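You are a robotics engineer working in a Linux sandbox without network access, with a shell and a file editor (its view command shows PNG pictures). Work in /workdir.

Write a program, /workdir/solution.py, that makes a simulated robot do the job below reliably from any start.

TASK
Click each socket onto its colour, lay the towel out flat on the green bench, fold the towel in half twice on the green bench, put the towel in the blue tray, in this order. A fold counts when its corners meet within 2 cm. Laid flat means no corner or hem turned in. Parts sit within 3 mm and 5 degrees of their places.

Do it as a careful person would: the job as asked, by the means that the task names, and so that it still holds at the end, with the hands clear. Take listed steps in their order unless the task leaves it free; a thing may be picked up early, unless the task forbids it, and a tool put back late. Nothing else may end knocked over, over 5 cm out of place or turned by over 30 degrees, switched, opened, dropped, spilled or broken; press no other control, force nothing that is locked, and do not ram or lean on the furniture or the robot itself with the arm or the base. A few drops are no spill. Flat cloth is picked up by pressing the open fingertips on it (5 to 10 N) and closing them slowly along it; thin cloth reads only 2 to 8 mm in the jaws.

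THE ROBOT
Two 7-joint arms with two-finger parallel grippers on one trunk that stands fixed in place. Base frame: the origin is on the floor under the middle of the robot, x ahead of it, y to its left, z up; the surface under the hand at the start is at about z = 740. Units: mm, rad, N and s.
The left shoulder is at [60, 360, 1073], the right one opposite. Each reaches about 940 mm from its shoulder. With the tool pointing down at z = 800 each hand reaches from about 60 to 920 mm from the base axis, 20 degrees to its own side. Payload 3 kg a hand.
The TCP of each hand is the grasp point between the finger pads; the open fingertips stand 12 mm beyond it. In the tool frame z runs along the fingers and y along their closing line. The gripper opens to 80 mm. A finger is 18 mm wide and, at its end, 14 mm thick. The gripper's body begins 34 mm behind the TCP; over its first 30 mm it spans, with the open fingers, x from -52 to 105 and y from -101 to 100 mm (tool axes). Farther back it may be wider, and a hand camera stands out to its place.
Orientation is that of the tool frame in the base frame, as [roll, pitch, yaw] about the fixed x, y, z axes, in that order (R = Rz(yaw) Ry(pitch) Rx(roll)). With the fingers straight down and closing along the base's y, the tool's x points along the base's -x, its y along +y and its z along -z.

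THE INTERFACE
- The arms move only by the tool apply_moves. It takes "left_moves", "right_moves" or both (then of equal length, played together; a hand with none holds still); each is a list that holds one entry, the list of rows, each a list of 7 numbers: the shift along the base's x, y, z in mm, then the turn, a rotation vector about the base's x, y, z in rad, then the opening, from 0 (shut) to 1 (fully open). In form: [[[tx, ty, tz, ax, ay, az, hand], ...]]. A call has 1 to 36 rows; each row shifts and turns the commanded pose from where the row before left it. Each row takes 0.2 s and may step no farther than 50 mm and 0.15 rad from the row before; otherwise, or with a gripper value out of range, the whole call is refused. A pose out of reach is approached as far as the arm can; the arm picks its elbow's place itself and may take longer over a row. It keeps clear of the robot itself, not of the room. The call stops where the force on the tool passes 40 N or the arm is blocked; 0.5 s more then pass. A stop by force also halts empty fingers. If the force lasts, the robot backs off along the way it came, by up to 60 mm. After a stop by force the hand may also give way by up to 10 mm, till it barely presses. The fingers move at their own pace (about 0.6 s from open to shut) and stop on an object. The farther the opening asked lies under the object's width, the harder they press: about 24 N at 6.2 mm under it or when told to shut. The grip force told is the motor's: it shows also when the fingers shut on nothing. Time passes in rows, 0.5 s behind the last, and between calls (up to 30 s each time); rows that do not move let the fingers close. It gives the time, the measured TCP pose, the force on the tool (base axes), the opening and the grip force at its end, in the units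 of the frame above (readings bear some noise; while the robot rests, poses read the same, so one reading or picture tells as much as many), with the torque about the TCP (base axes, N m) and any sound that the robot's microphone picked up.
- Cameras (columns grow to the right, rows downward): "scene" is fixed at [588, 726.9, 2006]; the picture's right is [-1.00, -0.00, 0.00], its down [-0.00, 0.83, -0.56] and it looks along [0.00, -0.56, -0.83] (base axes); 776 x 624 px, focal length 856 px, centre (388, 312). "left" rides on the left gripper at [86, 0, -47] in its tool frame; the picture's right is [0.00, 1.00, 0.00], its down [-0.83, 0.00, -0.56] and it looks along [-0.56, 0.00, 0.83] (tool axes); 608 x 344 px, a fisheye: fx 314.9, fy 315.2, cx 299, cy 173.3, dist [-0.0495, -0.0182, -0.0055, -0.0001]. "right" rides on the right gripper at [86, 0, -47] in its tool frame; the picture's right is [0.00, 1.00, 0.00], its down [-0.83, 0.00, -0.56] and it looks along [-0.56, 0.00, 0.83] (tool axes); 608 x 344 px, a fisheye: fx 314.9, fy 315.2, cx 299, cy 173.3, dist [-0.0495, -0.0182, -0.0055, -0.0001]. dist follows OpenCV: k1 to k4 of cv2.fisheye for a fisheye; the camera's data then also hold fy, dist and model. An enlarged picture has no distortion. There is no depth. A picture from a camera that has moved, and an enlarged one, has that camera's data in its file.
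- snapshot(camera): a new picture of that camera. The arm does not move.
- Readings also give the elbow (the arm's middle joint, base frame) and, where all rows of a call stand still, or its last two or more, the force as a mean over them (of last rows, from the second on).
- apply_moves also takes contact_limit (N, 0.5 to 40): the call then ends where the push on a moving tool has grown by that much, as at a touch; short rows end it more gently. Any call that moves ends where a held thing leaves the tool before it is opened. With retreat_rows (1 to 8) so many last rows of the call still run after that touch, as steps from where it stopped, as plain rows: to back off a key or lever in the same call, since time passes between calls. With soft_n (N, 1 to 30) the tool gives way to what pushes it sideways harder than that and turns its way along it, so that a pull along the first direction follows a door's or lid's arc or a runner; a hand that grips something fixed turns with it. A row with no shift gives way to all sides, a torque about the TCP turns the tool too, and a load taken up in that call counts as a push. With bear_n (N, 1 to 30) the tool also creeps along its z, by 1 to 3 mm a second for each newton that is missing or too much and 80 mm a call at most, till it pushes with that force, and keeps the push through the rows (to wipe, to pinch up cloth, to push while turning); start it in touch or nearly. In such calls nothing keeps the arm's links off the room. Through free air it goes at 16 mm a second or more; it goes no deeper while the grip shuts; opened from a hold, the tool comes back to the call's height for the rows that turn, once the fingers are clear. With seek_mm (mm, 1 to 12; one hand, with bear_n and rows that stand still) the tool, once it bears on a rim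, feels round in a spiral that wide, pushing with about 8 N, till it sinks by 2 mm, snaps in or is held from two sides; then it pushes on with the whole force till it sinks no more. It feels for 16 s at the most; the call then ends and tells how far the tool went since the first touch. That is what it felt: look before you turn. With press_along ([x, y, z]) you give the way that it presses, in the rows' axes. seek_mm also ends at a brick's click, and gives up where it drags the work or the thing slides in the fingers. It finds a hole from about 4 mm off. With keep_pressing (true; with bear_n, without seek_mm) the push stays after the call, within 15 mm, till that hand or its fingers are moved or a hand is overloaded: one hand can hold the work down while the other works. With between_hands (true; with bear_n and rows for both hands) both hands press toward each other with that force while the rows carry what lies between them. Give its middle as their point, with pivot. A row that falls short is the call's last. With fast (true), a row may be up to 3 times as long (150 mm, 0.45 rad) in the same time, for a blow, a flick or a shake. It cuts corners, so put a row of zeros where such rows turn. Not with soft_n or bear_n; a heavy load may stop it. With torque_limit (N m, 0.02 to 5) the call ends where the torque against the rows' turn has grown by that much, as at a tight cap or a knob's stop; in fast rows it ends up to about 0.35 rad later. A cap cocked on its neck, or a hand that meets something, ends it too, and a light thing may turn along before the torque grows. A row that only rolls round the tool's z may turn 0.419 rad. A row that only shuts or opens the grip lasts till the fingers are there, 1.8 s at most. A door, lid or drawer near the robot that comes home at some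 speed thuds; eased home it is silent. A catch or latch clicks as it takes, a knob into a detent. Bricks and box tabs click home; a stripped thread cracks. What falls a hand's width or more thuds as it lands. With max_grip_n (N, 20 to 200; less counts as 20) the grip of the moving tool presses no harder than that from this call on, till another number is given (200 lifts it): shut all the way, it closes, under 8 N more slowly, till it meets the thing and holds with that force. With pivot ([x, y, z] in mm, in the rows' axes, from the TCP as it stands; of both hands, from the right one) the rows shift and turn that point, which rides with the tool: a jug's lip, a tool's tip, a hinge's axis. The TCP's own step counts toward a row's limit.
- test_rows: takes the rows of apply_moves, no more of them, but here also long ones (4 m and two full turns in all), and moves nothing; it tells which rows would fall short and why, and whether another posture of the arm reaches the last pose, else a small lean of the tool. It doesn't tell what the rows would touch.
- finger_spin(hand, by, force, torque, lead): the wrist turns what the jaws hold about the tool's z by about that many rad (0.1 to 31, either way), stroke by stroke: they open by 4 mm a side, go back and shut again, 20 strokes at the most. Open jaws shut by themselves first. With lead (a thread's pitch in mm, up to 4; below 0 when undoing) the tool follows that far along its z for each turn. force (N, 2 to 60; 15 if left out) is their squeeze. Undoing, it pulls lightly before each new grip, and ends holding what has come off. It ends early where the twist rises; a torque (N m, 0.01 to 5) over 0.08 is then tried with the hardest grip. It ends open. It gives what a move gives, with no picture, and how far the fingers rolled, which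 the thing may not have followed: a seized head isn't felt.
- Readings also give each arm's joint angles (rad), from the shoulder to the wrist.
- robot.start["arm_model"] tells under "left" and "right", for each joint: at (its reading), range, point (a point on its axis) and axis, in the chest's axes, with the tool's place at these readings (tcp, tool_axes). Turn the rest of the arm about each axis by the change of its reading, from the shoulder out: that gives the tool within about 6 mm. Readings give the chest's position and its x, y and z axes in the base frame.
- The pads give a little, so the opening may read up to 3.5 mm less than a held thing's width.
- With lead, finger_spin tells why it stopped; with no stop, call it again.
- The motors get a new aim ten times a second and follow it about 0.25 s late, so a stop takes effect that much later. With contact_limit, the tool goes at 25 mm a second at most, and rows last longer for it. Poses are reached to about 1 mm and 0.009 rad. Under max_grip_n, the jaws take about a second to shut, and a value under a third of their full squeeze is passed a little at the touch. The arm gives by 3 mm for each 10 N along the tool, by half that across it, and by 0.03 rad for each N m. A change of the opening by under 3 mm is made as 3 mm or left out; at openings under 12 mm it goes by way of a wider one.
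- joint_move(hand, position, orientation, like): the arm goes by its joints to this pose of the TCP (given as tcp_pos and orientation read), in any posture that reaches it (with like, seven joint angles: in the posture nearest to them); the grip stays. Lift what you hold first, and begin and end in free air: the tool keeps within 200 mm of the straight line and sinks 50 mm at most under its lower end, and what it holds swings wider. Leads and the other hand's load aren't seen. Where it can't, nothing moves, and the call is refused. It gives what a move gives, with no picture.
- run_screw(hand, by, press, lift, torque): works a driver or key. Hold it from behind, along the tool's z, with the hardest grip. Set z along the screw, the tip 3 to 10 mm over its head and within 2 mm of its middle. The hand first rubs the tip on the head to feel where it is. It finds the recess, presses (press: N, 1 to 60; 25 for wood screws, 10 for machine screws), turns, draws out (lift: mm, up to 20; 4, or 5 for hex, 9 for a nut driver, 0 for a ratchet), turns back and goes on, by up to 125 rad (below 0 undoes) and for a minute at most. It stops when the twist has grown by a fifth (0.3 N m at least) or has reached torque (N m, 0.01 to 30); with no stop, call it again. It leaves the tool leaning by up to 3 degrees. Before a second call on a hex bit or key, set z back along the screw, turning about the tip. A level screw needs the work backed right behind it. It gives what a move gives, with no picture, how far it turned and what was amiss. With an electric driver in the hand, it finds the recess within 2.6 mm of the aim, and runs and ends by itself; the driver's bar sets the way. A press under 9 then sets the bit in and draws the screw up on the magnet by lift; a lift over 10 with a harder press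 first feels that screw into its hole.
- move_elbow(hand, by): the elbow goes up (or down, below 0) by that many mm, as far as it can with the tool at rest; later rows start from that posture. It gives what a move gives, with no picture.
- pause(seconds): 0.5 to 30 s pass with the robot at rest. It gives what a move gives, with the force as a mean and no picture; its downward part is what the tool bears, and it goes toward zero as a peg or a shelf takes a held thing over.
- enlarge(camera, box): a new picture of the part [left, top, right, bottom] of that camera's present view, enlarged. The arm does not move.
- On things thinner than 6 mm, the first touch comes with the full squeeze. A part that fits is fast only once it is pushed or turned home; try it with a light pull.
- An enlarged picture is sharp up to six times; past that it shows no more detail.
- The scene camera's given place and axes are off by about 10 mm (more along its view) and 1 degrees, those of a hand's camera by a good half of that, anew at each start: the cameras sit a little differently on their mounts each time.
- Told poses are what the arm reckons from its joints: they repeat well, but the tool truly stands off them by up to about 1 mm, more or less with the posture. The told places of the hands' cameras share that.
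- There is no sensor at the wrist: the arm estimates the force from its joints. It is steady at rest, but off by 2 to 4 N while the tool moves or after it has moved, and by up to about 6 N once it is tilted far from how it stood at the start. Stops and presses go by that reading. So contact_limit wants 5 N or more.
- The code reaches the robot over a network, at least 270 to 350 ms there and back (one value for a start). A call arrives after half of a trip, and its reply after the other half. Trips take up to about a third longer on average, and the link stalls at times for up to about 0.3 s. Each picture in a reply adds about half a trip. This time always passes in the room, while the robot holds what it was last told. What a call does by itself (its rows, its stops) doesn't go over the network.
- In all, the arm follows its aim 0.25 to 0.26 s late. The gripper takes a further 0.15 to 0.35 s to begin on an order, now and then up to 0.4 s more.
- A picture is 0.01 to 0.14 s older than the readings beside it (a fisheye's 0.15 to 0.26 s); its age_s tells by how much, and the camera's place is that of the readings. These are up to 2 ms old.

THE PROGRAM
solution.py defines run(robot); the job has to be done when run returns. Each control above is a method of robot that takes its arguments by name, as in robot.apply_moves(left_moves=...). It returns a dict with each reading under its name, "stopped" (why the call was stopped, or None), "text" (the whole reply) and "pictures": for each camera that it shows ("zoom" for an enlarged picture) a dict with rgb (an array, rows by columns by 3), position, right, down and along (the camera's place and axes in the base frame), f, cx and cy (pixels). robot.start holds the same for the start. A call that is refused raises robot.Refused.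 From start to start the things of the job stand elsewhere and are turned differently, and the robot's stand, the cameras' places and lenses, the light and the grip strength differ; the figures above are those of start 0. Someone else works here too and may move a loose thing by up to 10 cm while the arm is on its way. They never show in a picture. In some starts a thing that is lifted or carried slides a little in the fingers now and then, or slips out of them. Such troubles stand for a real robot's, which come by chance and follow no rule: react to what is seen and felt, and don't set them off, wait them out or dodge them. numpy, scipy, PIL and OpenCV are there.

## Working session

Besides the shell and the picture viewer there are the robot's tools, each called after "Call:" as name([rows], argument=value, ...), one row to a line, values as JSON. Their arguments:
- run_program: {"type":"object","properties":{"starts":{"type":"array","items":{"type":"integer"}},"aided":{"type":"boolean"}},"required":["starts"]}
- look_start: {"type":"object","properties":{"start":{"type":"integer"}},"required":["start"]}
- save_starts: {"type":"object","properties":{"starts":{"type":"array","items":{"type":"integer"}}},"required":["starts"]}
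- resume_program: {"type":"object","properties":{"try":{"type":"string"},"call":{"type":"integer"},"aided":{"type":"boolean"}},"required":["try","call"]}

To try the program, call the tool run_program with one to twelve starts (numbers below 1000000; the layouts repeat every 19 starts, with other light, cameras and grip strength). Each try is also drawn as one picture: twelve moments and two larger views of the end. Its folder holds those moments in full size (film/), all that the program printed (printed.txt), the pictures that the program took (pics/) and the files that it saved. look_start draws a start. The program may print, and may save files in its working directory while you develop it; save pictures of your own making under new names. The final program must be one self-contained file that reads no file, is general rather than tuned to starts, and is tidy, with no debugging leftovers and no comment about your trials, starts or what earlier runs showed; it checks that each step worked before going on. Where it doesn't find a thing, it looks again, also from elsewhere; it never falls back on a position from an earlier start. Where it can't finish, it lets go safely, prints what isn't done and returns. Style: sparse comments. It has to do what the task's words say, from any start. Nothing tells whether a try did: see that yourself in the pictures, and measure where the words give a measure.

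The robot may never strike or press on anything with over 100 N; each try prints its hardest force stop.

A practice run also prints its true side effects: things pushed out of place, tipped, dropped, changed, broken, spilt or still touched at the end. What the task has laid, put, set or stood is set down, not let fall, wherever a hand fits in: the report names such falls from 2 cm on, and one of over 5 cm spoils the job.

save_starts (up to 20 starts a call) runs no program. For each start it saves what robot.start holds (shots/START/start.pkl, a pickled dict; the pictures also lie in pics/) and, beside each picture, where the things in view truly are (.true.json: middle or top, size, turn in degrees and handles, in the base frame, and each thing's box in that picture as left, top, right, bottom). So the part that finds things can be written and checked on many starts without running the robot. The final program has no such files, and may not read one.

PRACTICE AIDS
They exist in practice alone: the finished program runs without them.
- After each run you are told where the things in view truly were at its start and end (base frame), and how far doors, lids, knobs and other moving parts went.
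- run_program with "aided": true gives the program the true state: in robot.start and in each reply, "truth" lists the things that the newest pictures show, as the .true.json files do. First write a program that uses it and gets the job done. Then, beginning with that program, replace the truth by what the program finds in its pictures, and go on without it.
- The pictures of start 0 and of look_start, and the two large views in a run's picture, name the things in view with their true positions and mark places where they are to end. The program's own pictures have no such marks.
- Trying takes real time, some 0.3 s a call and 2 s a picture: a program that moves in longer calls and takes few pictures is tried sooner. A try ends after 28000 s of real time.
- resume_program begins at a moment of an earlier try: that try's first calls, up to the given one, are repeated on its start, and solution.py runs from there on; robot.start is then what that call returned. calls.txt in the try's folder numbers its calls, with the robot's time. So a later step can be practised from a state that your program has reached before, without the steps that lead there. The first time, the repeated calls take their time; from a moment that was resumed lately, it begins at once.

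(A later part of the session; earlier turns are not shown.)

```bash
cd /workdir; cat src/80_towel_job.py
```

```text
# ---------------------------------------------------------------- spreading and folding the towel

TOUCH = BENCH + 14
HOVER = BENCH + 75
HANG = BENCH + 385
HELD = 0.8
PINCH, INSET, BESIDE = 42, 15, 42
ROUNDS = 16
FIRST_LAY, SECOND_LAY = way(np.radians(235)), way(np.radians(-50))


def fold_path(start, shift, drop):
    """The arc along which a hanging fold is laid down."""
    return [at(start + shift * np.sin(t) ** 1.18, TOUCH + 13 + (drop - 25) * max(np.cos(t), 0) ** 1.18)
            for t in np.linspace(0, np.pi / 2, 11)]


def lay_path(end, ahead, height=HANG):
    """The way along which the hanging towel is drawn down, so that its hem trails and it has no slack."""
    knee = at(end - 315 * ahead, height - 50)
    return [at(end - 425 * ahead, height), *np.linspace(knee, at(end, TOUCH + 13), 6)]


def ease(station):
    return {hand: eased(hand, *pose) for hand, pose in station.items()}


class TowelJob:
    """A station is a dict of (position, axes) for the hands at work."""

    def __init__(self, arms, rail, board):
        self.arms, self.tray = arms, Tray(arms)
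        self.left_out = [rail.outline(10), board.outline(10)]
        self.left_limit = np.r_[rail.outline(), board.outline()][:, 1].min()
        sockets = [Socket(c, rail.seat(c), rail.up).hull(2) for c in range(8)]
        self.fixtures = np.concatenate(sockets + [np.linspace(rail.hull()[:4], rail.hull()[4:], 40).reshape(-1, 3),
                                                  board.rim(BOARD)])
        self.near_edge = 315.0
        self.missed = []
        self.chance = np.random.default_rng(0)

    @property
    def middle(self):
        return np.array([max(self.near_edge + 212, 540), self.left_limit - 262])

    def run(self):
        self.make_room()
        for attempts_left in range(4, -1, -1):
            try:
                self.put_in_tray(self.fold_again(self.fold_once(self.lay_flat(afresh=attempts_left < 4))))
                return
            except Trouble as trouble:
                note("TROUBLE", trouble)
                self.let_go()
                if not attempts_left:
                    raise

    # -- looking

    def make_room(self):
        """Measures the bench, and slides the tray aside and square to it."""
        views = self.views_round(self.middle, 480)
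        grid = Grid([100, self.left_limit - 480], [700, self.left_limit - 30], 2.0)
        maps = [view.flatten(grid, BENCH) for view in views]
        top = np.all([(np.maximum(bench_likeness(rgb), cloth_evidence(rgb)) > 0.4) | (free < 0.9) for rgb, free in maps], axis=0)
        self.near_edge = grid.xy[np.cumsum(top.mean(1) - 0.35).argmin(), 0, 0] + 2
        note("bench", self.near_edge, self.left_limit)
        self.arms.park("left")
        self.tray.find((520, self.left_limit - 520))
        place = self.tray.place
        shift = np.array([self.middle[0] + 20, min(self.left_limit - 645, place.middle[1])]) - place.middle
        if abs(shift[0]) > 60 or shift[1] < -15 or abs(place.angle) > 0.15:
            self.tray.slide(shift, -place.angle)

    def views_round(self, middle, radius):
        arms, views = self.arms, []
        for far in HANDS:
            goals = {}
            for hand in HANDS:
                p, axes = arms.viewpoint(hand, at(middle, BENCH), -SIDE[hand] * (2.36 if hand == far else 0.9), 0, 500)
                goals[hand] = [(at(arms.tcp(hand), max(arms.tcp(hand)[2], BENCH + 120)),), (p, axes, 80)]
            arms.move(goals)
            views += [arms.look(hand, at(middle, BENCH), radius) for hand in HANDS]
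        for hand in HANDS:
            arms.straighten(hand)
        return views

    def survey(self):
        for shift, radius in (((0, 0), 350), ((0, -150), 520), ((60, 150), 520)):
            towel = Towel(self.views_round(self.middle + shift, radius), self.middle + shift, self.left_out)
            note("STATE", towel.share, truth(self, towel), *([towel.lengths, towel.gaps, towel.astray] if towel.share > 0.05 else []))
            if towel.share > 0.1:
                return towel
        raise Trouble("the towel was not found")

    # -- planning

    def possible(self, *stations, opening=50):
        """Whether the arms can take these stations, clear of each other and of the things about."""
        obstacles = np.r_[self.fixtures, self.tray.place.rim(RIM)] + 8 * UP
        for station in stations:
            for hand, (p, axes) in station.items():
                if (not in_reach(hand, p, axes) or wrist_angle(hand, p, lean_and_yaw(hand, p, axes)[3])[1] > 2.6
                        or p[2] < HOVER and clearance(p + 8 * UP, axes, opening, obstacles) < 7):
                    return False
            if len(station) == 2 and arms_apart(station) < 25:
                return False
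        return True

    def pressing(self, hand, xy, yaw, opening, pitch=0.0):
        """A pose with both fingertips on the cloth, leaning about their line if the arm needs it; or None."""
        poses = ((at(xy, TOUCH + 9 * abs(pitch + lean)), tool(yaw, pitch + lean)) for lean in (0, 0.12, -0.12, 0.25, -0.25))
        return next((pose for pose in poses if self.possible({hand: pose}, opening=opening)), None)

    def within_bounds(self, corners, overhang=0.0):
        rim = np.linspace(corners, np.roll(corners, 1, 0), 12).reshape(-1, 2)
        return (corners[:, 0].min() > self.near_edge + 5 - overhang and corners[:, 1].max() < self.left_limit - 8
                and self.tray.place.outside(rim).min() > 5)

    # -- handling cloth

    def follow(self, *stations, step=45.0, **options):
        return self.arms.move({hand: [station[hand] for station in stations] for hand in stations[0]}, step, **options)

    def holding(self):
        return [hand for hand in HANDS if self.arms.opening[hand] < 1 and self.arms.width(hand) > HELD]

    def carry(self, *stations, step=25.0):
        for _ in range(3):
            stopped = self.follow(*map(ease, stations), step=step)
            if len(self.holding()) < len(stations[0]):
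                raise Trouble("the towel slipped out of the fingers")
            misses = [max(norm(self.arms.tcp(hand) - p) for hand, (p, _) in station.items()) for station in stations]
            if stopped or misses[-1] < 25:
                break
            stations = stations[int(np.argmin(misses)):]
        if stopped or misses[-1] >= 25:
            raise Trouble("a hand did not get through with the towel")

    def hover(self, station, opening):
        """Brings the hands over a station, each from its own side; a hand that is not needed keeps away."""
        arms, goals = self.arms, {}
        for hand in HANDS:
            here, side = arms.tcp(hand), SIDE[hand]
            p, axes = station.get(hand, (at((400, 560 * side), 0), tool()))
            wide = at((p[0], side * max(side * p[1], side * self.middle[1] + 200)), BENCH + (150 if hand in station else 330))
            if len(station) == 1 and hand in station and norm(here[:2] - p[:2]) < 400 and here[2] < BENCH + 200:
                wide = at((here + p) / 2, HOVER + 30)
            goals[hand] = [(at(here, max(here[2], HOVER + 30)),), (*eased(hand, wide, axes), opening),
                           eased(hand, at(p, HOVER) if hand in station else wide, axes)]
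        arms.travel(goals)

    def touch(self, station, opening):
        self.arms.travel({hand: [(p + 12 * UP, axes, opening)] for hand, (p, axes) in station.items()}, step=25)
        self.arms.move({hand: (p + UP,) for hand, (p, _) in station.items()}, step=5, contact_limit=9)

    def withdraw(self, hands):
        arms = self.arms
        apart = 50 * unit(at(arms.tcp("left") - arms.tcp("right"), 0)) * (len(hands) == 2)
        high = {hand: at(arms.tcp(hand), max(arms.tcp(hand)[2], HOVER + 15)) for hand in hands}
        arms.move({hand: [eased(hand, q, arms.pose(hand)[1]) for q in (p, p + SIDE[hand] * apart + 20 * UP)]
                   for hand, p in high.items()}, step=30)

    def check_unmoved(self, towel, station):
        for hand, (p, _) in station.items():
            if not towel.still_at(self.arms.look(hand, at(p, CLOTH), 60), p[:2]):
                note("MOVED", hand)
                return False
        return True

    def pinch(self, station, opening, tries=3):
        """Presses the open fingertips on the cloth and closes them; a hand that gets nothing tries wider."""
        arms = self.arms
        for more in range(tries):
            wide = opening + 8 * more
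            if more:
                arms.move({hand: [(at(p, TOUCH + 20),), (None, None, wide), ()] for hand, (p, _) in station.items()})
            self.touch(station, wide)
            arms.grip(station, [wide, *np.arange(wide, 0, -8), 0, 0, 0], bear_n=7 + more)
            if min(arms.now[hand + "_grip_force"] for hand in station) < 12:
                arms.grip(station, [0] * 4)
            note("pinched", [arms.width(hand) for hand in station])
            station = {hand: pose for hand, pose in station.items() if arms.width(hand) < HELD}
            if not station:
                return
        self.missed += [p[:2] for p, _ in station.values()]
        raise Trouble("the fingers missed the towel")

    def release(self, hands, ahead, stroke=False):
        """Opens the fingers and takes them up, out of the pleat's way; or first strokes a hem that lies back on top."""
        self.arms.grip(hands, [30])
        poses = {hand: self.arms.pose(hand) for hand in hands}
        shifts = [at(40 * ahead, -6)] if stroke else [at(12 * ahead, 12), at(25 * ahead, 45)]
        self.follow(*(ease({hand: (p + shift, axes) for hand, (p, axes) in poses.items()}) for shift in shifts), step=12)
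        self.withdraw(hands)

    def let_go(self):
        """Gets the hands empty and clear after a mishap, laying down what they hold."""
        arms, hands = self.arms, self.holding()
        if len(hands) == 1 and arms.tcp(hands[0])[2] > HOVER:
            try:
                return self.lay_by_one(hands[0])
            except Trouble:
                hands = self.holding()
        if hands:
            inward = max(self.middle[0] - min(arms.tcp(hand)[0] for hand in hands), 0)
            arms.move({hand: [(arms.tcp(hand) + [inward, 0, 30],), (at(arms.tcp(hand) + [inward, 0, 0], HOVER),)] for hand in hands})
            arms.move({hand: (at(arms.tcp(hand), TOUCH + 10),) for hand in hands}, step=5, contact_limit=9)
        arms.grip(HANDS, [40])
        self.withdraw(HANDS)

    # -- laying it flat

    def lay_flat(self, afresh=False):
        sweeps, shares = 0, [0.0] * 2 * afresh
        for _ in range(ROUNDS):
            towel = self.survey()
            shares.append(towel.share)
            square = towel.is_oblong(0, TOWEL + 2, TOWEL + 2, 13, 70) and towel.astray.max() < 12 and not afresh
            square = square and self.within_bounds(towel.corners) and np.abs(towel.middle - self.middle).max() < 40
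            flaps = np.flatnonzero(towel.gaps > (14 if sweeps else 11))
            afresh = False
            try:
                if square and not len(flaps):
                    return towel
                if square and sweeps < 2:
                    sweeps += 1
                    for k in flaps:
                        self.sweep(towel, k)
                elif towel.outline[:, 0].min() < self.near_edge + 12:
                    self.drag(towel, np.array([80.0, 0]))
                else:
                    tangled = len(shares) > 2 and max(shares[-3:]) < 0.6
                    sweeps, shares = 0, [] if tangled else shares
                    self.spread(towel, tangled)
            except Trouble as trouble:
                note("TROUBLE", trouble)
                self.let_go()
        raise Trouble("the towel would not lie flat")

    def abreast(self, x, z, span, axes):
        return {hand: (np.array([x, self.middle[1] + SIDE[hand] * span / 2, z]), axes[hand]) for hand in HANDS}

    def hem_grasps(self, hand, tip, run):
        """Poses that scoop up the hem beside a tip, each with the way out; a pinch would crease a corner for good."""
        xy, out = tip.beside(run)
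        poses = (self.pressing(hand, xy - INSET * out, heading(out) + turn, PINCH + 8) for turn in (np.pi / 2, -np.pi / 2))
        return [(*pose, out) for pose in poses if pose]

    def plan_spread(self, towel, tips):
        """How to take two tips, one to a hand: the stations from the pinch till it hangs, and the way along x that its top faces away from."""
        line = tips["left"].xy - tips["right"].xy
        lay = 1 if (towel.middle - tips["right"].xy) @ across(line) > 0 else -1
        plans = []
        for grasps in product(*(self.hem_grasps(hand, tip, -lay * SIDE[hand] * BESIDE) for hand, tip in tips.items())):
            middle, half = (grasps[0][0] + grasps[1][0]) / 2, (grasps[0][0] - grasps[1][0]) / 2
            swing, shrink = wrap(np.pi / 2 - heading(half)), max(norm(half) - 12, 105) / norm(half) - 1
            stations, strains = [{} for _ in range(7)], []
            for hand, (p, axes, out) in zip(HANDS, grasps):
                yaw = lean_and_yaw(hand, p, axes)[3]
                turn = swing + np.clip(wrap(heading([lay, 0]) - heading(out) - swing), -1.2, 1.2)
                final, strain = wrist_angle(hand, self.middle + [0, 150 * SIDE[hand]], yaw + turn)
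                strains.append(strain + abs(final - yaw - turn))
                for station, t in zip(stations, np.linspace(0, 1, 7)):
                    station[hand] = (at(middle + t * (at(self.middle, 0) - middle), TOUCH + (HANG - TOUCH) * np.sqrt(t))
                                     + SIDE[hand] * (1 + t * shrink) * rot(t * swing * UP) @ half, tool(yaw + t * turn))
                stations[0][hand] = (p, axes)
            if max(strains) < 2.4 and self.possible(stations[0], *map(ease, stations[1:]), opening=PINCH):
                plans.append((max(strains), stations))
        return plans and (min(plans, key=lambda plan: plan[0])[1], lay)

    def spread(self, towel, tangled):
        """Takes the towel by what seem to be neighbouring corners, or else by one tip, and lays it down afresh."""
        tips = towel.tips()
        worth = {tip: np.sqrt(tip.crisp) + 0.15 * self.chance.random()
                 - 0.5 * sum(norm(tip.xy - xy) < 60 for xy in self.missed[-4:]) for tip in tips}

        def merit(pair):
            line = pair[0].xy - pair[1].xy
            length = norm(line)
            return worth[pair[0]] + worth[pair[1]] + (length / 350 if length < TOWEL + 18 else 0) + 0.15 * line[1] / length

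        pairs = [pair for pair in permutations(tips, 2) if norm(pair[0].xy - pair[1].xy) > 170 and (pair[0].xy - pair[1].xy)[1] > -90]
        pairs = sorted(pairs, key=merit, reverse=True)[:0 if tangled else 6]
        if towel.share > 0.85 and towel.is_oblong(0, TOWEL, TOWEL, 60, 60):
            near = towel.facing([-1, 0])
            pairs.insert(0, (towel.corner_tip(near), towel.corner_tip(near + 1)))
        for pair in pairs:
            plan = self.plan_spread(towel, dict(zip(HANDS, pair)))
            if plan:
                note("## spread", plan[1], [(t.xy, t.crisp, label(self, t)) for t in pair])
                return self.lay_by_two(*plan)
        for tip in sorted(tips, key=worth.get, reverse=True):
            for hand, run in product(sorted(HANDS, key=lambda h: -SIDE[h] * tip.xy[1]), (BESIDE, -BESIDE)):
                for p, axes, _ in self.hem_grasps(hand, tip, run):
                    note("## by one", hand, tip.xy, tip.crisp, label(self, tip))
                    self.hover({hand: (p, axes)}, PINCH)
                    self.pinch({hand: (p, axes)}, PINCH)
                    return self.lay_by_one(hand)
        self.drag(towel, self.middle - towel.middle)

    def lay_by_two(self, stations, lay):
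        """Lifts the towel by two places, pulls it taut and draws it onto the bench.

        If it seems to hang by one hem, it is drawn in over the bench's edge, which keeps the other from turning under.
        """
        arms = self.arms
        self.hover(stations[0], PINCH)
        self.pinch(stations[0], PINCH, tries=2)
        self.carry({hand: (p + 30 * UP, axes) for hand, (p, axes) in stations[0].items()}, *stations[1:], step=40)
        axes = {hand: pose[1] for hand, pose in stations[-1].items()}
        taut = self.follow(self.abreast(self.middle[0], HANG, 400, axes), step=4, contact_limit=5)
        span = norm(arms.tcp("left") - arms.tcp("right")) - (12 if taut else 0)
        note("taut", span, [arms.width(hand) for hand in HANDS])
        ahead = np.array([1.0 if span < 335 else lay, 0])
        if span < 335:
            start, end = self.near_edge - 32, self.middle[0] + 170
            path = [(start, HANG), *np.linspace((start, HANG - 100), (end, TOUCH + 13), 7)]
        else:
            path = [p[::2] for p in lay_path(self.middle + 165 * ahead, ahead)]
        self.carry(*(self.abreast(x, z, span, axes) for x, z in path))
        self.release(HANDS, ahead, stroke=ahead[0] != lay)

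    def lay_by_one(self, hand):
        arms = self.arms
        arms.park(*(other for other in HANDS if other != hand))
        for ahead in map(way, SIDE[hand] * np.radians([127, 145, 165, 20])):
            down = [{hand: (p, tool())} for p in lay_path(self.middle + 235 * ahead, ahead, HANG + 70)]
            if self.possible(*map(ease, down)):
                break
        here, axes = arms.pose(hand)
        self.carry({hand: (at(here, max(here[2], BENCH + 300)), tool(lean_and_yaw(hand, here, axes)[3]))}, *down, step=35)
        self.release([hand], ahead)

    def drag(self, towel, shift):
        """Presses on the towel, well forward on the line that its rear end is to follow, and slides it."""
        ahead = unit(shift)
        rear = towel.outline[towel.outline @ ahead < (towel.outline @ ahead).min() + 10].mean(0)
        spots = towel.grid.xy[cv2.erode(np.uint8(towel.mask), disc(14)) > 0][::97]
        for xy in spots[np.argsort(2 * np.abs((spots - rear) @ across(ahead)) - np.minimum((spots - rear) @ ahead, 300))]:
            for hand, turn in product(sorted(HANDS, key=lambda h: -SIDE[h] * xy[1]), (0, np.pi)):
                end = self.pressing(hand, xy + shift, heading(shift) + turn, 30)
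                station = end and {hand: (at(xy, end[0][2]), end[1])}
                if end and self.possible(station, opening=30):
                    note("## drag", hand, xy, shift)
                    self.hover(station, 30)
                    self.touch(station, 30)
                    count = int(norm(shift) / 10) + 1
                    self.arms.play({hand: [[*share * shift, 0, 0, 0, 0, 30 / 80] for share in [0, 0] + [1 / count] * count]}, bear_n=5)
                    return self.withdraw([hand])
        raise Trouble("the towel is out of reach")

    def sweep(self, towel, k):
        """Strokes a corner outward with one hand while the other holds the towel down."""
        arms, corner = self.arms, towel.corners[k]
        out = unit(towel.normals[k] + towel.normals[k - 1])
        for hand, turn, aside in product(sorted(HANDS, key=lambda h: -SIDE[h] * out[1]), (0, np.pi), (0, 1, 2)):
            other = HANDS[hand == "left"]
            start, end = (self.pressing(hand, corner - inside * out, heading(out) + turn, 10) for inside in (2 * towel.gaps[k] + 25, 8))
            spot = towel.middle - 40 * out + [0, 60 * aside * SIDE[other]]
            anchor = self.pressing(other, spot, 0, 10)
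            if start and end and anchor and self.possible({hand: (start[0], end[1]), other: anchor}, {hand: end, other: anchor}, opening=10):
                break
        else:
            return
        note("## sweep", hand, corner, towel.gaps[k])
        station = {hand: (at(start[0], end[0][2]), end[1]), other: anchor}
        self.hover(station, 0)
        self.touch(station, 0)
        arms.grip([other], [0] * 3, bear_n=10, keep_pressing=True)
        arms.grip([hand], [0] * 2, bear_n=3)
        z = arms.tcp(hand)[2] + 2
        arms.move({hand: [(at(arms.tcp(hand), z),), (at(end[0], z),)]}, step=6)
        arms.grip([hand], [0] * 6, bear_n=8)
        self.withdraw(HANDS)

    # -- folding

    def fold(self, towel, station, facing, lay, centre, both_layers=None):
        """Lifts the cloth by its middle line, so that the halves hang together, and lays it down with the fold ahead.

        The half that looks toward facing comes to lie beneath, with the fold toward lay.
        """
        if None in station.values():
            raise Trouble("the towel lies out of reach")
        turn = wrap(heading(lay) - heading(facing))
        middle = sum(p for p, _ in station.values())[:2] / 2
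        arm = {hand: at(p[:2] - middle + 2 * unit(p[:2] - middle), 0) for hand, (p, _) in station.items()}
        drop = TOWEL / 2 - 4

        def held(p, share):
            return {hand: (p + rot(share * turn * UP) @ arm[hand], rot(share * turn * UP) @ axes) for hand, (_, axes) in station.items()}

        start = centre - 121 * lay
        swing = [held(at(middle + t * (start - middle), BENCH + drop + 23), t) for t in np.linspace(0, 1, 9)]
        down = [held(p, 1) for p in fold_path(start, 196 * lay, drop)]
        if not self.possible(station, *map(ease, swing[::2] + down[-1:])):
            raise Trouble("the towel lies where it cannot be folded")
        self.hover(station, 52)
        if not self.check_unmoved(towel, station):
            self.withdraw(HANDS)
            return False
        self.pinch(station, 52)
        note([self.arms.look(hand, self.arms.tcp(hand), 50).name for hand in HANDS if both_layers])
        self.carry(*swing)
        note("hangs", [self.arms.width(hand) for hand in HANDS], self.arms.look("scene", at(start, 850), 260).name, truth(self))
        self.carry(*down, step=20)
        self.release(HANDS, lay)
        return True

    def fold_once(self, towel):
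        for _ in range(3):
            k = towel.facing([-1, 0])
            station = {}
            for hand, side in zip(HANDS, (k - 1, k + 1)):
                out = towel.normals[side % 4]
                station[hand] = self.pressing(hand, towel.on_side(side) - 11 * out, heading(-out), 60)
            note("## fold 1")
            folded = self.fold(towel, station, towel.normals[k], FIRST_LAY, self.middle + [10, 0])
            towel = self.survey()
            if folded:
                if not towel.is_oblong(towel.facing(FIRST_LAY), TOWEL + 1, TOWEL / 2, 13, 13):
                    raise Trouble("the first fold is not neat")
                return towel
        raise Trouble("the towel does not lie still")

    def fold_again(self, strip):
        for _ in range(3):
            spine = strip.facing(FIRST_LAY)
            station = {}
            for hand, side, inside, lean in (("left", spine + 2, 7, 0.12), ("right", spine, 13, 0.06)):
                out = strip.normals[side % 4]
                station[hand] = self.pressing(hand, strip.on_side(side) - inside * out, heading(-out), 60, -lean)
            note("## fold 2")
            folded = self.fold(strip, station, strip.normals[(spine + 1) % 4], SECOND_LAY, self.middle + [-40, 40], "left")
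            strip = self.survey()
            if folded:
                if not strip.is_oblong(0, TOWEL / 2, TOWEL / 2, 15, 14):
                    raise Trouble("the second fold is not neat")
                return strip
        raise Trouble("the towel does not lie still")

    # -- into the tray

    def put_in_tray(self, packet):
        """Takes the folded towel by its fold and tows it over the rim, so that it stays flat."""
        arms, tray = self.arms, self.tray
        arms.park("left")
        tray.find(tray.place.middle)
        k = packet.facing(SECOND_LAY)
        out = packet.normals[k]
        station = {"right": (at(packet.on_side(k) - 15 * out, TOUCH), rot(at(0.04 * across(out), 0)) @ tool(heading(out) + np.pi / 2))}
        note("## tow")
        self.hover(station, 40)
        if not self.check_unmoved(packet, station):
            raise Trouble("the towel was moved")
        self.touch(station, 40)
        # The inner finger stays put and pins the layers while the outer one sweeps the fold up to it.
        gaps = np.r_[[40] * 3, np.arange(36, 8, -4), [0] * 4]
        creep = np.r_[0, 0, -np.diff(np.maximum(gaps, 6))[:-1]] / 2
        arms.play({"right": [[*-c * out, 0, 0, 0, 0, gap / 80] for c, gap in zip(creep, gaps)]}, bear_n=8)
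        arms.grip(["right"], [0] * 2)
        note("spine", arms.width("right"))
        into = min(np.r_[tray.place.axes.T, -tray.place.axes.T], key=lambda axis: axis[1])
        p = arms.tcp("right")
        tail, stations = p[:2] - 100 * out, []
        for q in [p + 12 * UP] + [at(tray.place.middle + along * into, TOUCH + height)
                                  for along, height in ((-260, 25), (-170, 60), (-60, 60), (40, 40), (66, 14))]:
            for r in np.linspace(p, q, int(norm(q - p) / 20) + 2)[1:]:
                tail = r[:2] + 100 * unit(tail - r[:2])
                stations.append({"right": (r, tool(heading(r[:2] - tail) + np.pi / 2))})
            p = q
        self.carry(*stations)
        arms.grip(["right"], [30])
        arms.rise("right", BENCH + 120)
        self.check_in_tray()

    def check_in_tray(self):
        middle = self.tray.place.middle
        packet = Towel([self.tray.overlook(middle, yaw, -0.2, 240) for yaw in (0.3, 2.4)], middle, z=CLOTH + 5)
        note("IN TRAY", packet.share, truth(self, packet), *([packet.lengths, packet.gaps, packet.astray, self.tray.place.outside(packet.outline).max()] if packet.share > 0.05 else []))
        if packet.share < 0.2 or self.tray.place.outside(packet.outline).max() > 0 or not packet.is_oblong(0, TOWEL / 2, TOWEL / 2, 20, 18):
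            raise Trouble("the towel does not lie neatly in the tray")

    def return_tray(self):
        if self.tray.place:
            self.arms.park("left")
            self.tray.find(self.tray.place.middle)
            self.tray.slide(-self.tray.moved, -self.tray.turned)
```

```bash
cd /workdir; cat src/50_arms.py src/70_cloth.py src/75_tray.py
```

```text
# ---------------------------------------------------------------- the arms

def bearing(hand, p):
    return heading([p[0] - 60, p[1] - 360 * SIDE[hand]])


def wrist_angle(hand, p, yaw):
    """The yaw as the wrist would turn to it, and how far that is from the middle of its range."""
    middle = bearing(hand, p) - 0.785 * SIDE[hand]
    return middle + wrap(yaw - middle), abs(wrap(yaw - middle))


def lean_and_yaw(hand, p, axes):
    lean = turn_between(-UP, axes[:, 2])
    return np.r_[lean, wrist_angle(hand, p, heading(-(rot(-lean) @ axes)[:, 0]))[0]]


def skeleton(hand, p, axes):
    """Balls (x, y, z, radius) that stand for an arm with its elbow up, and how far its wrist is from its shoulder."""
    shoulder = np.array([60.0, 360 * SIDE[hand], 1073])
    flange = p - 207 * axes[:, 2]
    wrist = flange + 88 * unit(np.cross(axes[:, 2], np.cross(shoulder - flange, axes[:, 2])))
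    span = norm(wrist - shoulder)
    along = np.clip((span ** 2 + 327 ** 2 - 393 ** 2) / (2 * span), -327, 327)
    frame = frame_along(wrist - shoulder, UP)
    elbow = shoulder + frame @ [np.sqrt(327 ** 2 - along ** 2), 0, along]
    limbs = ((p + axes @ [0, -75, -65], p + axes @ [0, 75, -65], 32), (p, p + axes @ [85, 0, -80], 30),
             (p - 130 * axes[:, 2], p - 230 * axes[:, 2], 55), (flange, wrist, 62), (wrist, elbow, 72), (elbow, shoulder, 70))
    return np.concatenate([np.c_[np.linspace(a, b, 8), [radius] * 8] for a, b, radius in limbs]), span


def in_reach(hand, p, axes):
    return 228 < skeleton(hand, p, axes)[1] < 703


def eased(hand, p, axes):
    """The pose, leaned as little as will do, so that the wrist is neither too far from the shoulder nor too near."""
    hinge = at(across(way(bearing(hand, p))), 0)
    for lean in sorted(np.arange(-0.7, 0.71, 0.05), key=abs):
        if 245 < skeleton(hand, p, rot(lean * hinge) @ axes)[1] < 690:
            return p, rot(lean * hinge) @ axes
    return p, axes


def arms_apart(poses):
    """The least distance between the arms at these poses."""
    a, b = (skeleton(hand, *poses[hand][:2])[0] for hand in HANDS)
    return (np.linalg.norm(a[:, None, :3] - b[:, :3], axis=2) - a[:, 3:] - b[:, 3]).min()


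def clearance(p, axes, opening, obstacles):
    """The least distance of the gripper from the bench and from a cloud of points."""
    gap = opening / 2
    boxes = np.array([[[-9, gap, -20], [9, gap + 15, 12.5]], [[-13, gap, -34], [13, gap + 30, -17]],
                      [[-24, 0, -150], [24, 102, -34]], [[-52, 0, -150], [-24, 50, -49]],
                      [[24, 0, -150], [96, 30, -50]], [[24, 0, -150], [106, 30, -62]]])
    local = (obstacles - p) @ axes
    local[:, 1] = np.abs(local[:, 1])
    outside = np.maximum(np.maximum(boxes[:, :1] - local, local - boxes[:, 1:]), 0)
    corners = np.concatenate([box_corners(low * [1, 0, 1] - high * [0, 1, 0], high) for low, high in boxes])
    return min(np.linalg.norm(outside, axis=2).min(initial=99), (p + corners @ axes.T)[:, 2].min() - BENCH + 3)


class Arms:
    """Both arms and the cameras. A goal is (position, axes, opening in mm); None or nothing keeps what is."""

    def __init__(self, robot):
        self.robot, self.now = robot, robot.start
        self.opening = {hand: min(80.0, self.width(hand)) for hand in HANDS}
        self.mounts = {camera: np.zeros(6) for camera in ("scene",) + HANDS}
        self.eyes = {}
        for hand in HANDS:
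            p, axes = self.pose(hand)
            eye, eye_axes = camera_pose(robot.start["pictures"][hand])
            self.eyes[hand] = (axes.T @ (eye - p), axes.T @ eye_axes)

    def pose(self, hand):
        return self.tcp(hand), Rotation.from_euler("xyz", self.now[hand + "_orientation"]).as_matrix()

    def tcp(self, hand):
        return np.array(self.now[hand + "_tcp_pos"], float)

    def width(self, hand):
        return self.now[hand + "_gripper_width"]

    def plan(self, goals, step):
        goals = {hand: g if isinstance(g, list) else [g] for hand, g in goals.items()}
        state = {hand: (*self.pose(hand), self.opening[hand]) for hand in goals}
        rows = {hand: [] for hand in goals}
        for legs in zip(*goals.values()):
            spans, count = {}, 1
            for hand, leg in zip(goals, legs):
                old = state[hand]
                new = state[hand] = tuple(o if n is None else n for o, n in zip(old, (*leg, None, None, None)))
                a, b = lean_and_yaw(hand, *old[:2]), lean_and_yaw(hand, *new[:2])
                spans[hand] = (new[0] - old[0], a, b)
                count = max(count, norm(new[0] - old[0]) / step, (norm(b[:3] - a[:3]) + abs(b[3] - a[3])) / 0.14)
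            count = int(np.ceil(count))
            for hand, (shift, a, b) in spans.items():
                turns = [rot(q[:3]) @ tool(q[3]) for q in np.linspace(a, b, count + 1)]
                rows[hand] += [[*shift / count, *rotvec(s @ r.T), state[hand][2] / 80] for r, s in zip(turns, turns[1:])]
        return rows

    def play(self, rows, **options):
        """Plays the rows; gives the reason if they were stopped."""
        for first in range(0, len(next(iter(rows.values()))), 36):
            part = {hand: [[float(x) for x in row] for row in r[first:first + 36]] for hand, r in rows.items()}
            self.now = self.robot.apply_moves(**{hand + "_moves": [r] for hand, r in part.items()}, **options)
            self.opening.update({hand: 80 * r[-1][6] for hand, r in part.items()})
            if self.now["stopped"]:
                return self.now["stopped"]
        return None

    def move(self, goals, step=45.0, **options):
        return self.play(self.plan(goals, step), **options)

    def go(self, hand, *goals, step=45.0):
        """A move of one hand that has to arrive."""
        self.travel({hand: list(goals)}, step)

    def travel(self, goals, step=45.0):
        ends = {hand: [goal[0] for goal in legs if goal[0] is not None][-1] for hand, legs in goals.items()}
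        for _ in range(2):
            stopped = self.move(goals, step)
            miss = max(norm(self.tcp(hand) - end) for hand, end in ends.items())
            if stopped or miss < 3 or miss > 20:
                break
            goals = {hand: (end,) for hand, end in ends.items()}
        if stopped or miss > 6:
            raise Trouble(f"a hand did not get through: {stopped or 'out of reach'}")

    def grip(self, hands, openings, **options):
        return self.play({hand: [[0] * 6 + [o / 80] for o in openings] for hand in hands}, **options)

    def wait(self, seconds):
        self.now = self.robot.pause(seconds=seconds)

    def reaches(self, hand, *goals):
        """Whether the last goal is in reach by way of the others."""
        steps = np.array(self.plan({hand: list(goals)}, 45.0)[hand])
        rows = []
        for part in np.array_split(steps, min(len(steps), 36)):
            turn = np.linalg.multi_dot([np.eye(3)] + [rot(row[3:6]) for row in part[::-1]])
            rows.append([float(x) for x in (*part[:, :3].sum(0), *rotvec(turn), 1)])
        try:
            return "would fall short" not in self.robot.test_rows(**{hand + "_moves": [rows]})["text"]
        except self.robot.Refused:
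            return False

    def rise(self, hand, z):
        if self.tcp(hand)[2] < z:
            self.move({hand: (at(self.tcp(hand), z),)})

    def park(self, *hands):
        """Takes hands up and aside, out of each other's way."""
        self.move({hand: [(at(self.tcp(hand), max(self.tcp(hand)[2], BENCH + 150)),),
                          (at((400, 560 * SIDE[hand]), BENCH + 330), tool(), 80)] for hand in hands})

    def straighten(self, hand):
        """Brings an arm whose elbow has wandered back to the upright posture; the hand has to be in free air."""
        p, axes = self.pose(hand)
        joints, side, aim = self.now[hand + "_joint angles"], SIDE[hand], bearing(hand, p)
        elbow = skeleton(hand, p, axes)[0][39, :3]
        if norm(elbow - self.now[hand + "_elbow"]) < 60 and abs(joints[2]) < 1.2:
            return
        lean = np.arctan2((elbow[:2] - [60, 360 * side]) @ way(aim), elbow[2] - 1073) - 0.255
        like = [-side * aim, lean, 0, joints[3], 0, np.pi - lean - joints[3], side * (lean_and_yaw(hand, p, axes)[3] - aim)]
        try:
            self.now = self.robot.joint_move(hand=hand, position=p.tolist(), orientation=self.now[hand + "_orientation"],
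                                             like=[float(q) for q in like])
        except self.robot.Refused as refused:
            note("REFUSED", refused)
            self.now = self.robot.move_elbow(hand=hand, by=300)
        note("straightened", hand, np.array(joints), np.array(self.now[hand + "_joint angles"]), norm(elbow - self.now[hand + "_elbow"]))

    def viewpoint(self, hand, point, yaw, pitch, distance):
        """The pose from which the hand's camera looks straight at a point."""
        axes = tool(yaw, pitch)
        eye, eye_axes = self.eyes[hand]
        return point - axes @ (eye + distance * eye_axes[:, 2]), axes

    def look(self, camera, point, radius):
        """An enlarged picture of a ball round a point, with the fingers marked as hiding what is behind them."""
        picture = self.robot.start["pictures"][camera]
        eye, eye_axes = camera_pose(picture)
        if camera in HANDS:
            p, axes = self.pose(camera)
            eye, eye_axes = p + axes @ self.eyes[camera][0], axes @ self.eyes[camera][1]
        q = (point - eye) @ eye_axes
        off = np.arctan2(norm(q[:2]), q[2])
        off = off * (1 + picture["dist"][0] * off ** 2) if camera in HANDS else np.tan(off)
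        size = np.array(picture["rgb"].shape[1::-1])
        half = picture["f"] * np.arctan2(radius, norm(q))
        middle = np.clip([picture["cx"], picture["cy"]] + picture["f"] * off * unit(q[:2]), 10, size - 10)
        box = np.r_[np.maximum(middle - half, 0), np.minimum(middle + half, size)]
        reply = self.robot.enlarge(camera=camera, box=[int(b) for b in box])
        view = View(reply["pictures"]["zoom"], camera, self.mounts[camera])
        if camera in HANDS:
            gap, margin = self.width(camera) / 2, 0.5 if self.mounts[camera].any() else 6.0
            finger = np.r_[box_corners([-9 - margin, gap - margin, -20], [9 + margin, gap + 15 + margin, 12 + margin]),
                           box_corners([-14, gap + 10, -40], [14, gap + 36, -34])]
            for side in (1, -1):
                view.hide(p + finger * [1, side, 1] @ axes.T)
        return view


# ---------------------------------------------------------------- seeing the towel

CLOTH = BENCH + 1.5
TOWEL = 372.0


def cloth_evidence(rgb):
    """Positive on the red towel, negative on the green bench and the blue tray."""
    r, g, b = np.moveaxis(rgb, -1, 0)
    red = np.clip((r - np.maximum(g, b)) / (r + g + 12) / 0.08, -1, 1)
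    return np.where(red > 0, red * ramp((g - b) / (np.abs(r - b) + 6), 0.45, 0.3), red)


def largest_part(mask):
    outlines = cv2.findContours(np.uint8(mask), cv2.RETR_EXTERNAL, cv2.CHAIN_APPROX_NONE)[0]
    return max(outlines, key=cv2.contourArea)[:, 0] if outlines else np.zeros((1, 2), np.int32)


def even_outline(points):
    """A closed outline, anticlockwise and smoothed, with a point to each mm."""
    points = gaussian_filter1d(points, 1.5, axis=0, mode="wrap")
    if cv2.contourArea(np.float32(points), True) < 0:
        points = points[::-1]
    points = np.r_[points, points[:1]]
    run = np.r_[0, np.cumsum(np.linalg.norm(np.diff(points, axis=0), axis=1))]
    return np.column_stack([np.interp(np.arange(0, run[-1] + 1e-9), run, points[:, k]) for k in (0, 1)])


class Tip:
    """A place where the towel sticks out; crisp is the chance that it is one of the towel's own corners."""

    def __init__(self, outline, k, crisp):
        self.outline, self.xy, self.crisp = np.roll(outline, -k, 0), outline[k], crisp

    def beside(self, run):
        """The outline's point so far anticlockwise from the tip, and the way out of the towel there."""
        return self.outline[run], -across(unit(self.outline[run + 14] - self.outline[run - 14]))


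class Towel:
    """The towel's footprint: what all views agree that it covers."""

    def __init__(self, views, middle, left_out=(), z=CLOTH):
        self.grid = grid = Grid(middle - 400, middle + 400, 1.0)
        self.maps = [view.flatten(grid, z) for view in views]
        self.evidence = np.array([np.where(free > 0.9, cloth_evidence(rgb), 0) for rgb, free in self.maps])
        covered = (self.evidence > 0.5).any(0) & ~(self.evidence < 0).any(0)
        for outline in left_out:
            covered &= ~grid.paint(outline)
        self.outline = even_outline(grid.place(largest_part(cv2.morphologyEx(np.uint8(covered), cv2.MORPH_OPEN, disc(1)))))
        self.mask = grid.paint(self.outline)
        self.share = self.mask.sum() / TOWEL ** 2
        self.middle = grid.xy[self.mask].mean(0)
        if self.share > 0.05:
            self.measure_lift()
            self.fit_sides()

    def measure_lift(self):
        """How far the views differ along the outline: little at a flat hem, more at a fold."""
        along = unit(np.roll(self.outline, -4, 0) - np.roll(self.outline, 4, 0))
        beyond = self.outline[:, None] - across(along.T).T[:, None] * np.arange(0.5, 14)[:, None]
        column, row = np.moveaxis(np.clip(np.round(self.grid.pixel(beyond)).astype(int), 0, len(self.mask) - 1), -1, 0)
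        self.lift = np.sort((self.evidence[:, row, column] > 0).sum(2), axis=0)[-2]

    def fit_sides(self):
        """Fits four straight sides; side k runs anticlockwise from corner k to the next."""
        middle, size, degrees = cv2.minAreaRect(np.float32(self.outline))
        rough = Rectangle(middle, np.radians(degrees), np.array(size) / 2).outline()
        ways = unit(np.roll(rough, -1, 0) - rough)
        self.nearest = np.array([(self.outline - c) @ across(w) for c, w in zip(rough, ways)]).argmin(0)
        lines = []
        for k in range(4):
            points = self.outline[self.nearest == k]
            points = points if len(points) > 20 else np.linspace(rough[k], rough[(k + 1) % 4], 9)
            vx, vy, x, y = cv2.fitLine(np.float32(points), cv2.DIST_L1, 0, 0.01, 0.01).ravel()
            along = np.array([vx, vy]) * np.sign(ways[k] @ [vx, vy])
            lines.append((-across(along), np.array([x, y])) if along @ ways[k] > 0.9 else (-across(ways[k]), rough[k]))
        self.normals = np.array([normal for normal, _ in lines], float)
        offsets = np.array([normal @ point for normal, point in lines])
        self.corners = np.array([np.linalg.solve(self.normals[[k - 1, k]], offsets[[k - 1, k]]) for k in range(4)])
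        self.lengths = np.linalg.norm(np.roll(self.corners, -1, 0) - self.corners, axis=1)
        self.gaps = np.linalg.norm(self.corners[:, None] - self.outline, axis=2).min(1)
        astray = np.abs(self.outline @ self.normals.T - offsets).min(1)
        astray *= np.linalg.norm(self.corners[:, None] - self.outline, axis=2).min(0) > 45
        self.astray = np.array([astray[self.nearest == k].max(initial=0) for k in range(4)])

    def facing(self, direction):
        """The side that looks most nearly this way."""
        return int((self.normals @ direction).argmax())

    def on_side(self, k, shift=0.0):
        """The outline's point at the middle of a side, or so far anticlockwise from it."""
        k %= 4
        along = across(self.normals[k])
        aim = (self.corners[k] + self.corners[(k + 1) % 4]) / 2 + shift * along
        near = self.outline[np.argsort(np.linalg.norm(self.outline - aim, axis=1))[:25]]
        return aim + self.normals[k] * np.median((near - aim) @ self.normals[k])

    def is_oblong(self, k, length, breadth, slack, gap):
        """Whether it is a clean rectangle whose side k has this length."""
        return (np.abs(np.roll(self.lengths, -k) - [length, breadth] * 2).max() < slack
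                and max(self.gaps.max(), self.astray.max()) < gap)

    def corner_tip(self, k):
        return Tip(self.outline, int(np.linalg.norm(self.outline - self.corners[k % 4], axis=1).argmin()), 1.0)

    def tips(self):
        def angles(reach):
            ahead, behind = (np.roll(self.outline, n, 0) - self.outline for n in (-reach, reach))
            return (np.arctan2(behind[:, 1], behind[:, 0]) - np.arctan2(ahead[:, 1], ahead[:, 0])) % (2 * np.pi)

        close, angle, wide = angles(8), angles(22), angles(45)
        found = []
        for k in np.flatnonzero((angle == minimum_filter1d(angle, 41, mode="wrap")) & (angle < 2.6)):
            lift = max(self.lift.take(k + side * np.arange(6, 41), mode="wrap").mean() for side in (-1, 1))
            odds = 3.8 - 2.8 * max(close[k] - 1.9, 0) - 1.1 * abs(wide[k] - 1.6) - 1.6 * np.log1p(lift)
            found.append(Tip(self.outline, k, 1 / (1 + np.exp(-odds))))
        return found

    def still_at(self, view, xy):
        """Whether a new picture shows the outline round a place as it was."""
        rgb, free = view.flatten(self.grid, CLOTH)
        seen = (free > 0.9) & (np.linalg.norm(self.grid.xy - xy, axis=2) < 50)
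        evidence = cloth_evidence(rgb[seen])
        return np.where(self.mask[seen], evidence < -0.3, evidence > 0.3).sum() < 0.1 * seen.sum() + 50


# ---------------------------------------------------------------- the tray

TRAY = np.array([130.0, 130.0])
RIM = BENCH + 30


class Tray:
    """The tray, which the right hand slides aside for the towel's sake and later back."""

    def __init__(self, arms):
        self.arms = arms
        self.place = None
        self.moved, self.turned = np.zeros(2), 0.0

    def overlook(self, xy, yaw=0.9, pitch=0.4, radius=520):
        arms = self.arms
        p, axes = arms.viewpoint("right", at(xy, BENCH), yaw, pitch, 430)
        arms.move({"right": [(at(arms.tcp("right"), max(arms.tcp("right")[2], BENCH + 150)),), (p, axes, 80)]})
        return arms.look("right", at(xy, BENCH), radius)

    def find(self, xy):
        for shift in ((0, 0), (0, -200), (200, 0), (0, 300)):
            spot = np.array(xy) + shift
            for _ in range(3):
                view = self.overlook(spot)
                grid = Grid(spot - 420, spot + 420, 3.0)
                rgb, free = view.flatten(grid, RIM)
                place, score = grid.find_rectangle((likeness(rgb, 5) - bench_likeness(rgb)) * free, TRAY,
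                                                   np.radians(np.arange(-45, 45, 1.0)))
                note("tray", place.middle, place.angle * 57.3, score)
                if score < 0.22:
                    break
                if norm(place.middle - spot) < 90 and score > 0.35:
                    self.place = place
                    return view
                spot = place.middle
        raise Trouble("the tray was not found")

    def slide(self, shift, turn):
        """Slides it, then looks how far it went; tries again if that is not near enough."""
        arms = self.arms
        goal = self.moved + shift, self.turned + turn
        for _ in range(4):
            shift, turn, before = goal[0] - self.moved, goal[1] - self.turned, self.place
            if norm(shift) < 15 and abs(turn) < 0.12:
                return
            try:
                held = self.pull(shift, turn)
            except Trouble as trouble:
                note("TROUBLE", trouble)
                held = False
            arms.grip(["right"], [26])
            arms.rise("right", RIM + 100)
            self.find(before.middle + held * shift)
            arms.straighten("right")
            if held:
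                self.moved = self.moved + self.place.middle - before.middle
                self.turned += turn + wrap(4 * (self.place.angle - before.angle - turn)) / 4
        raise Trouble("the tray could not be slid into place")

    def pull(self, shift, turn):
        """Takes the tray by a wall and pulls it along; tells whether the wall was in the fingers."""
        arms, place = self.arms, self.place
        paths = []
        for normal, side in product(np.r_[place.axes.T, -place.axes.T], (1, -1)):
            arm, yaw = at(normal * (TRAY[0] - 2), 0), heading(normal) + side * np.pi / 2
            paths.append([(at(place.middle + t * shift, RIM - 6) + rot(t * t * turn * UP) @ arm, tool(yaw + t * t * turn))
                          for t in np.linspace(0, 1, 6)])
        path = min(paths, key=lambda path: max(abs(skeleton("right", *pose)[1] - 500) / 50
                                               + wrist_angle("right", pose[0], lean_and_yaw("right", *pose)[3])[1] for pose in path))
        p, axes = path[0]
        arms.go("right", (p + 120 * UP, axes, 26), (p + 30 * UP,))
        if arms.move({"right": (p,)}, step=5, contact_limit=9):
            return False
        arms.grip(["right"], [0] * 3)
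        note("wall", arms.width("right"))
        if arms.width("right") < 0.8:
            return False
        arms.move({"right": [(p + UP, axes) for p, axes in path[1:]]}, step=15)
        return True
```

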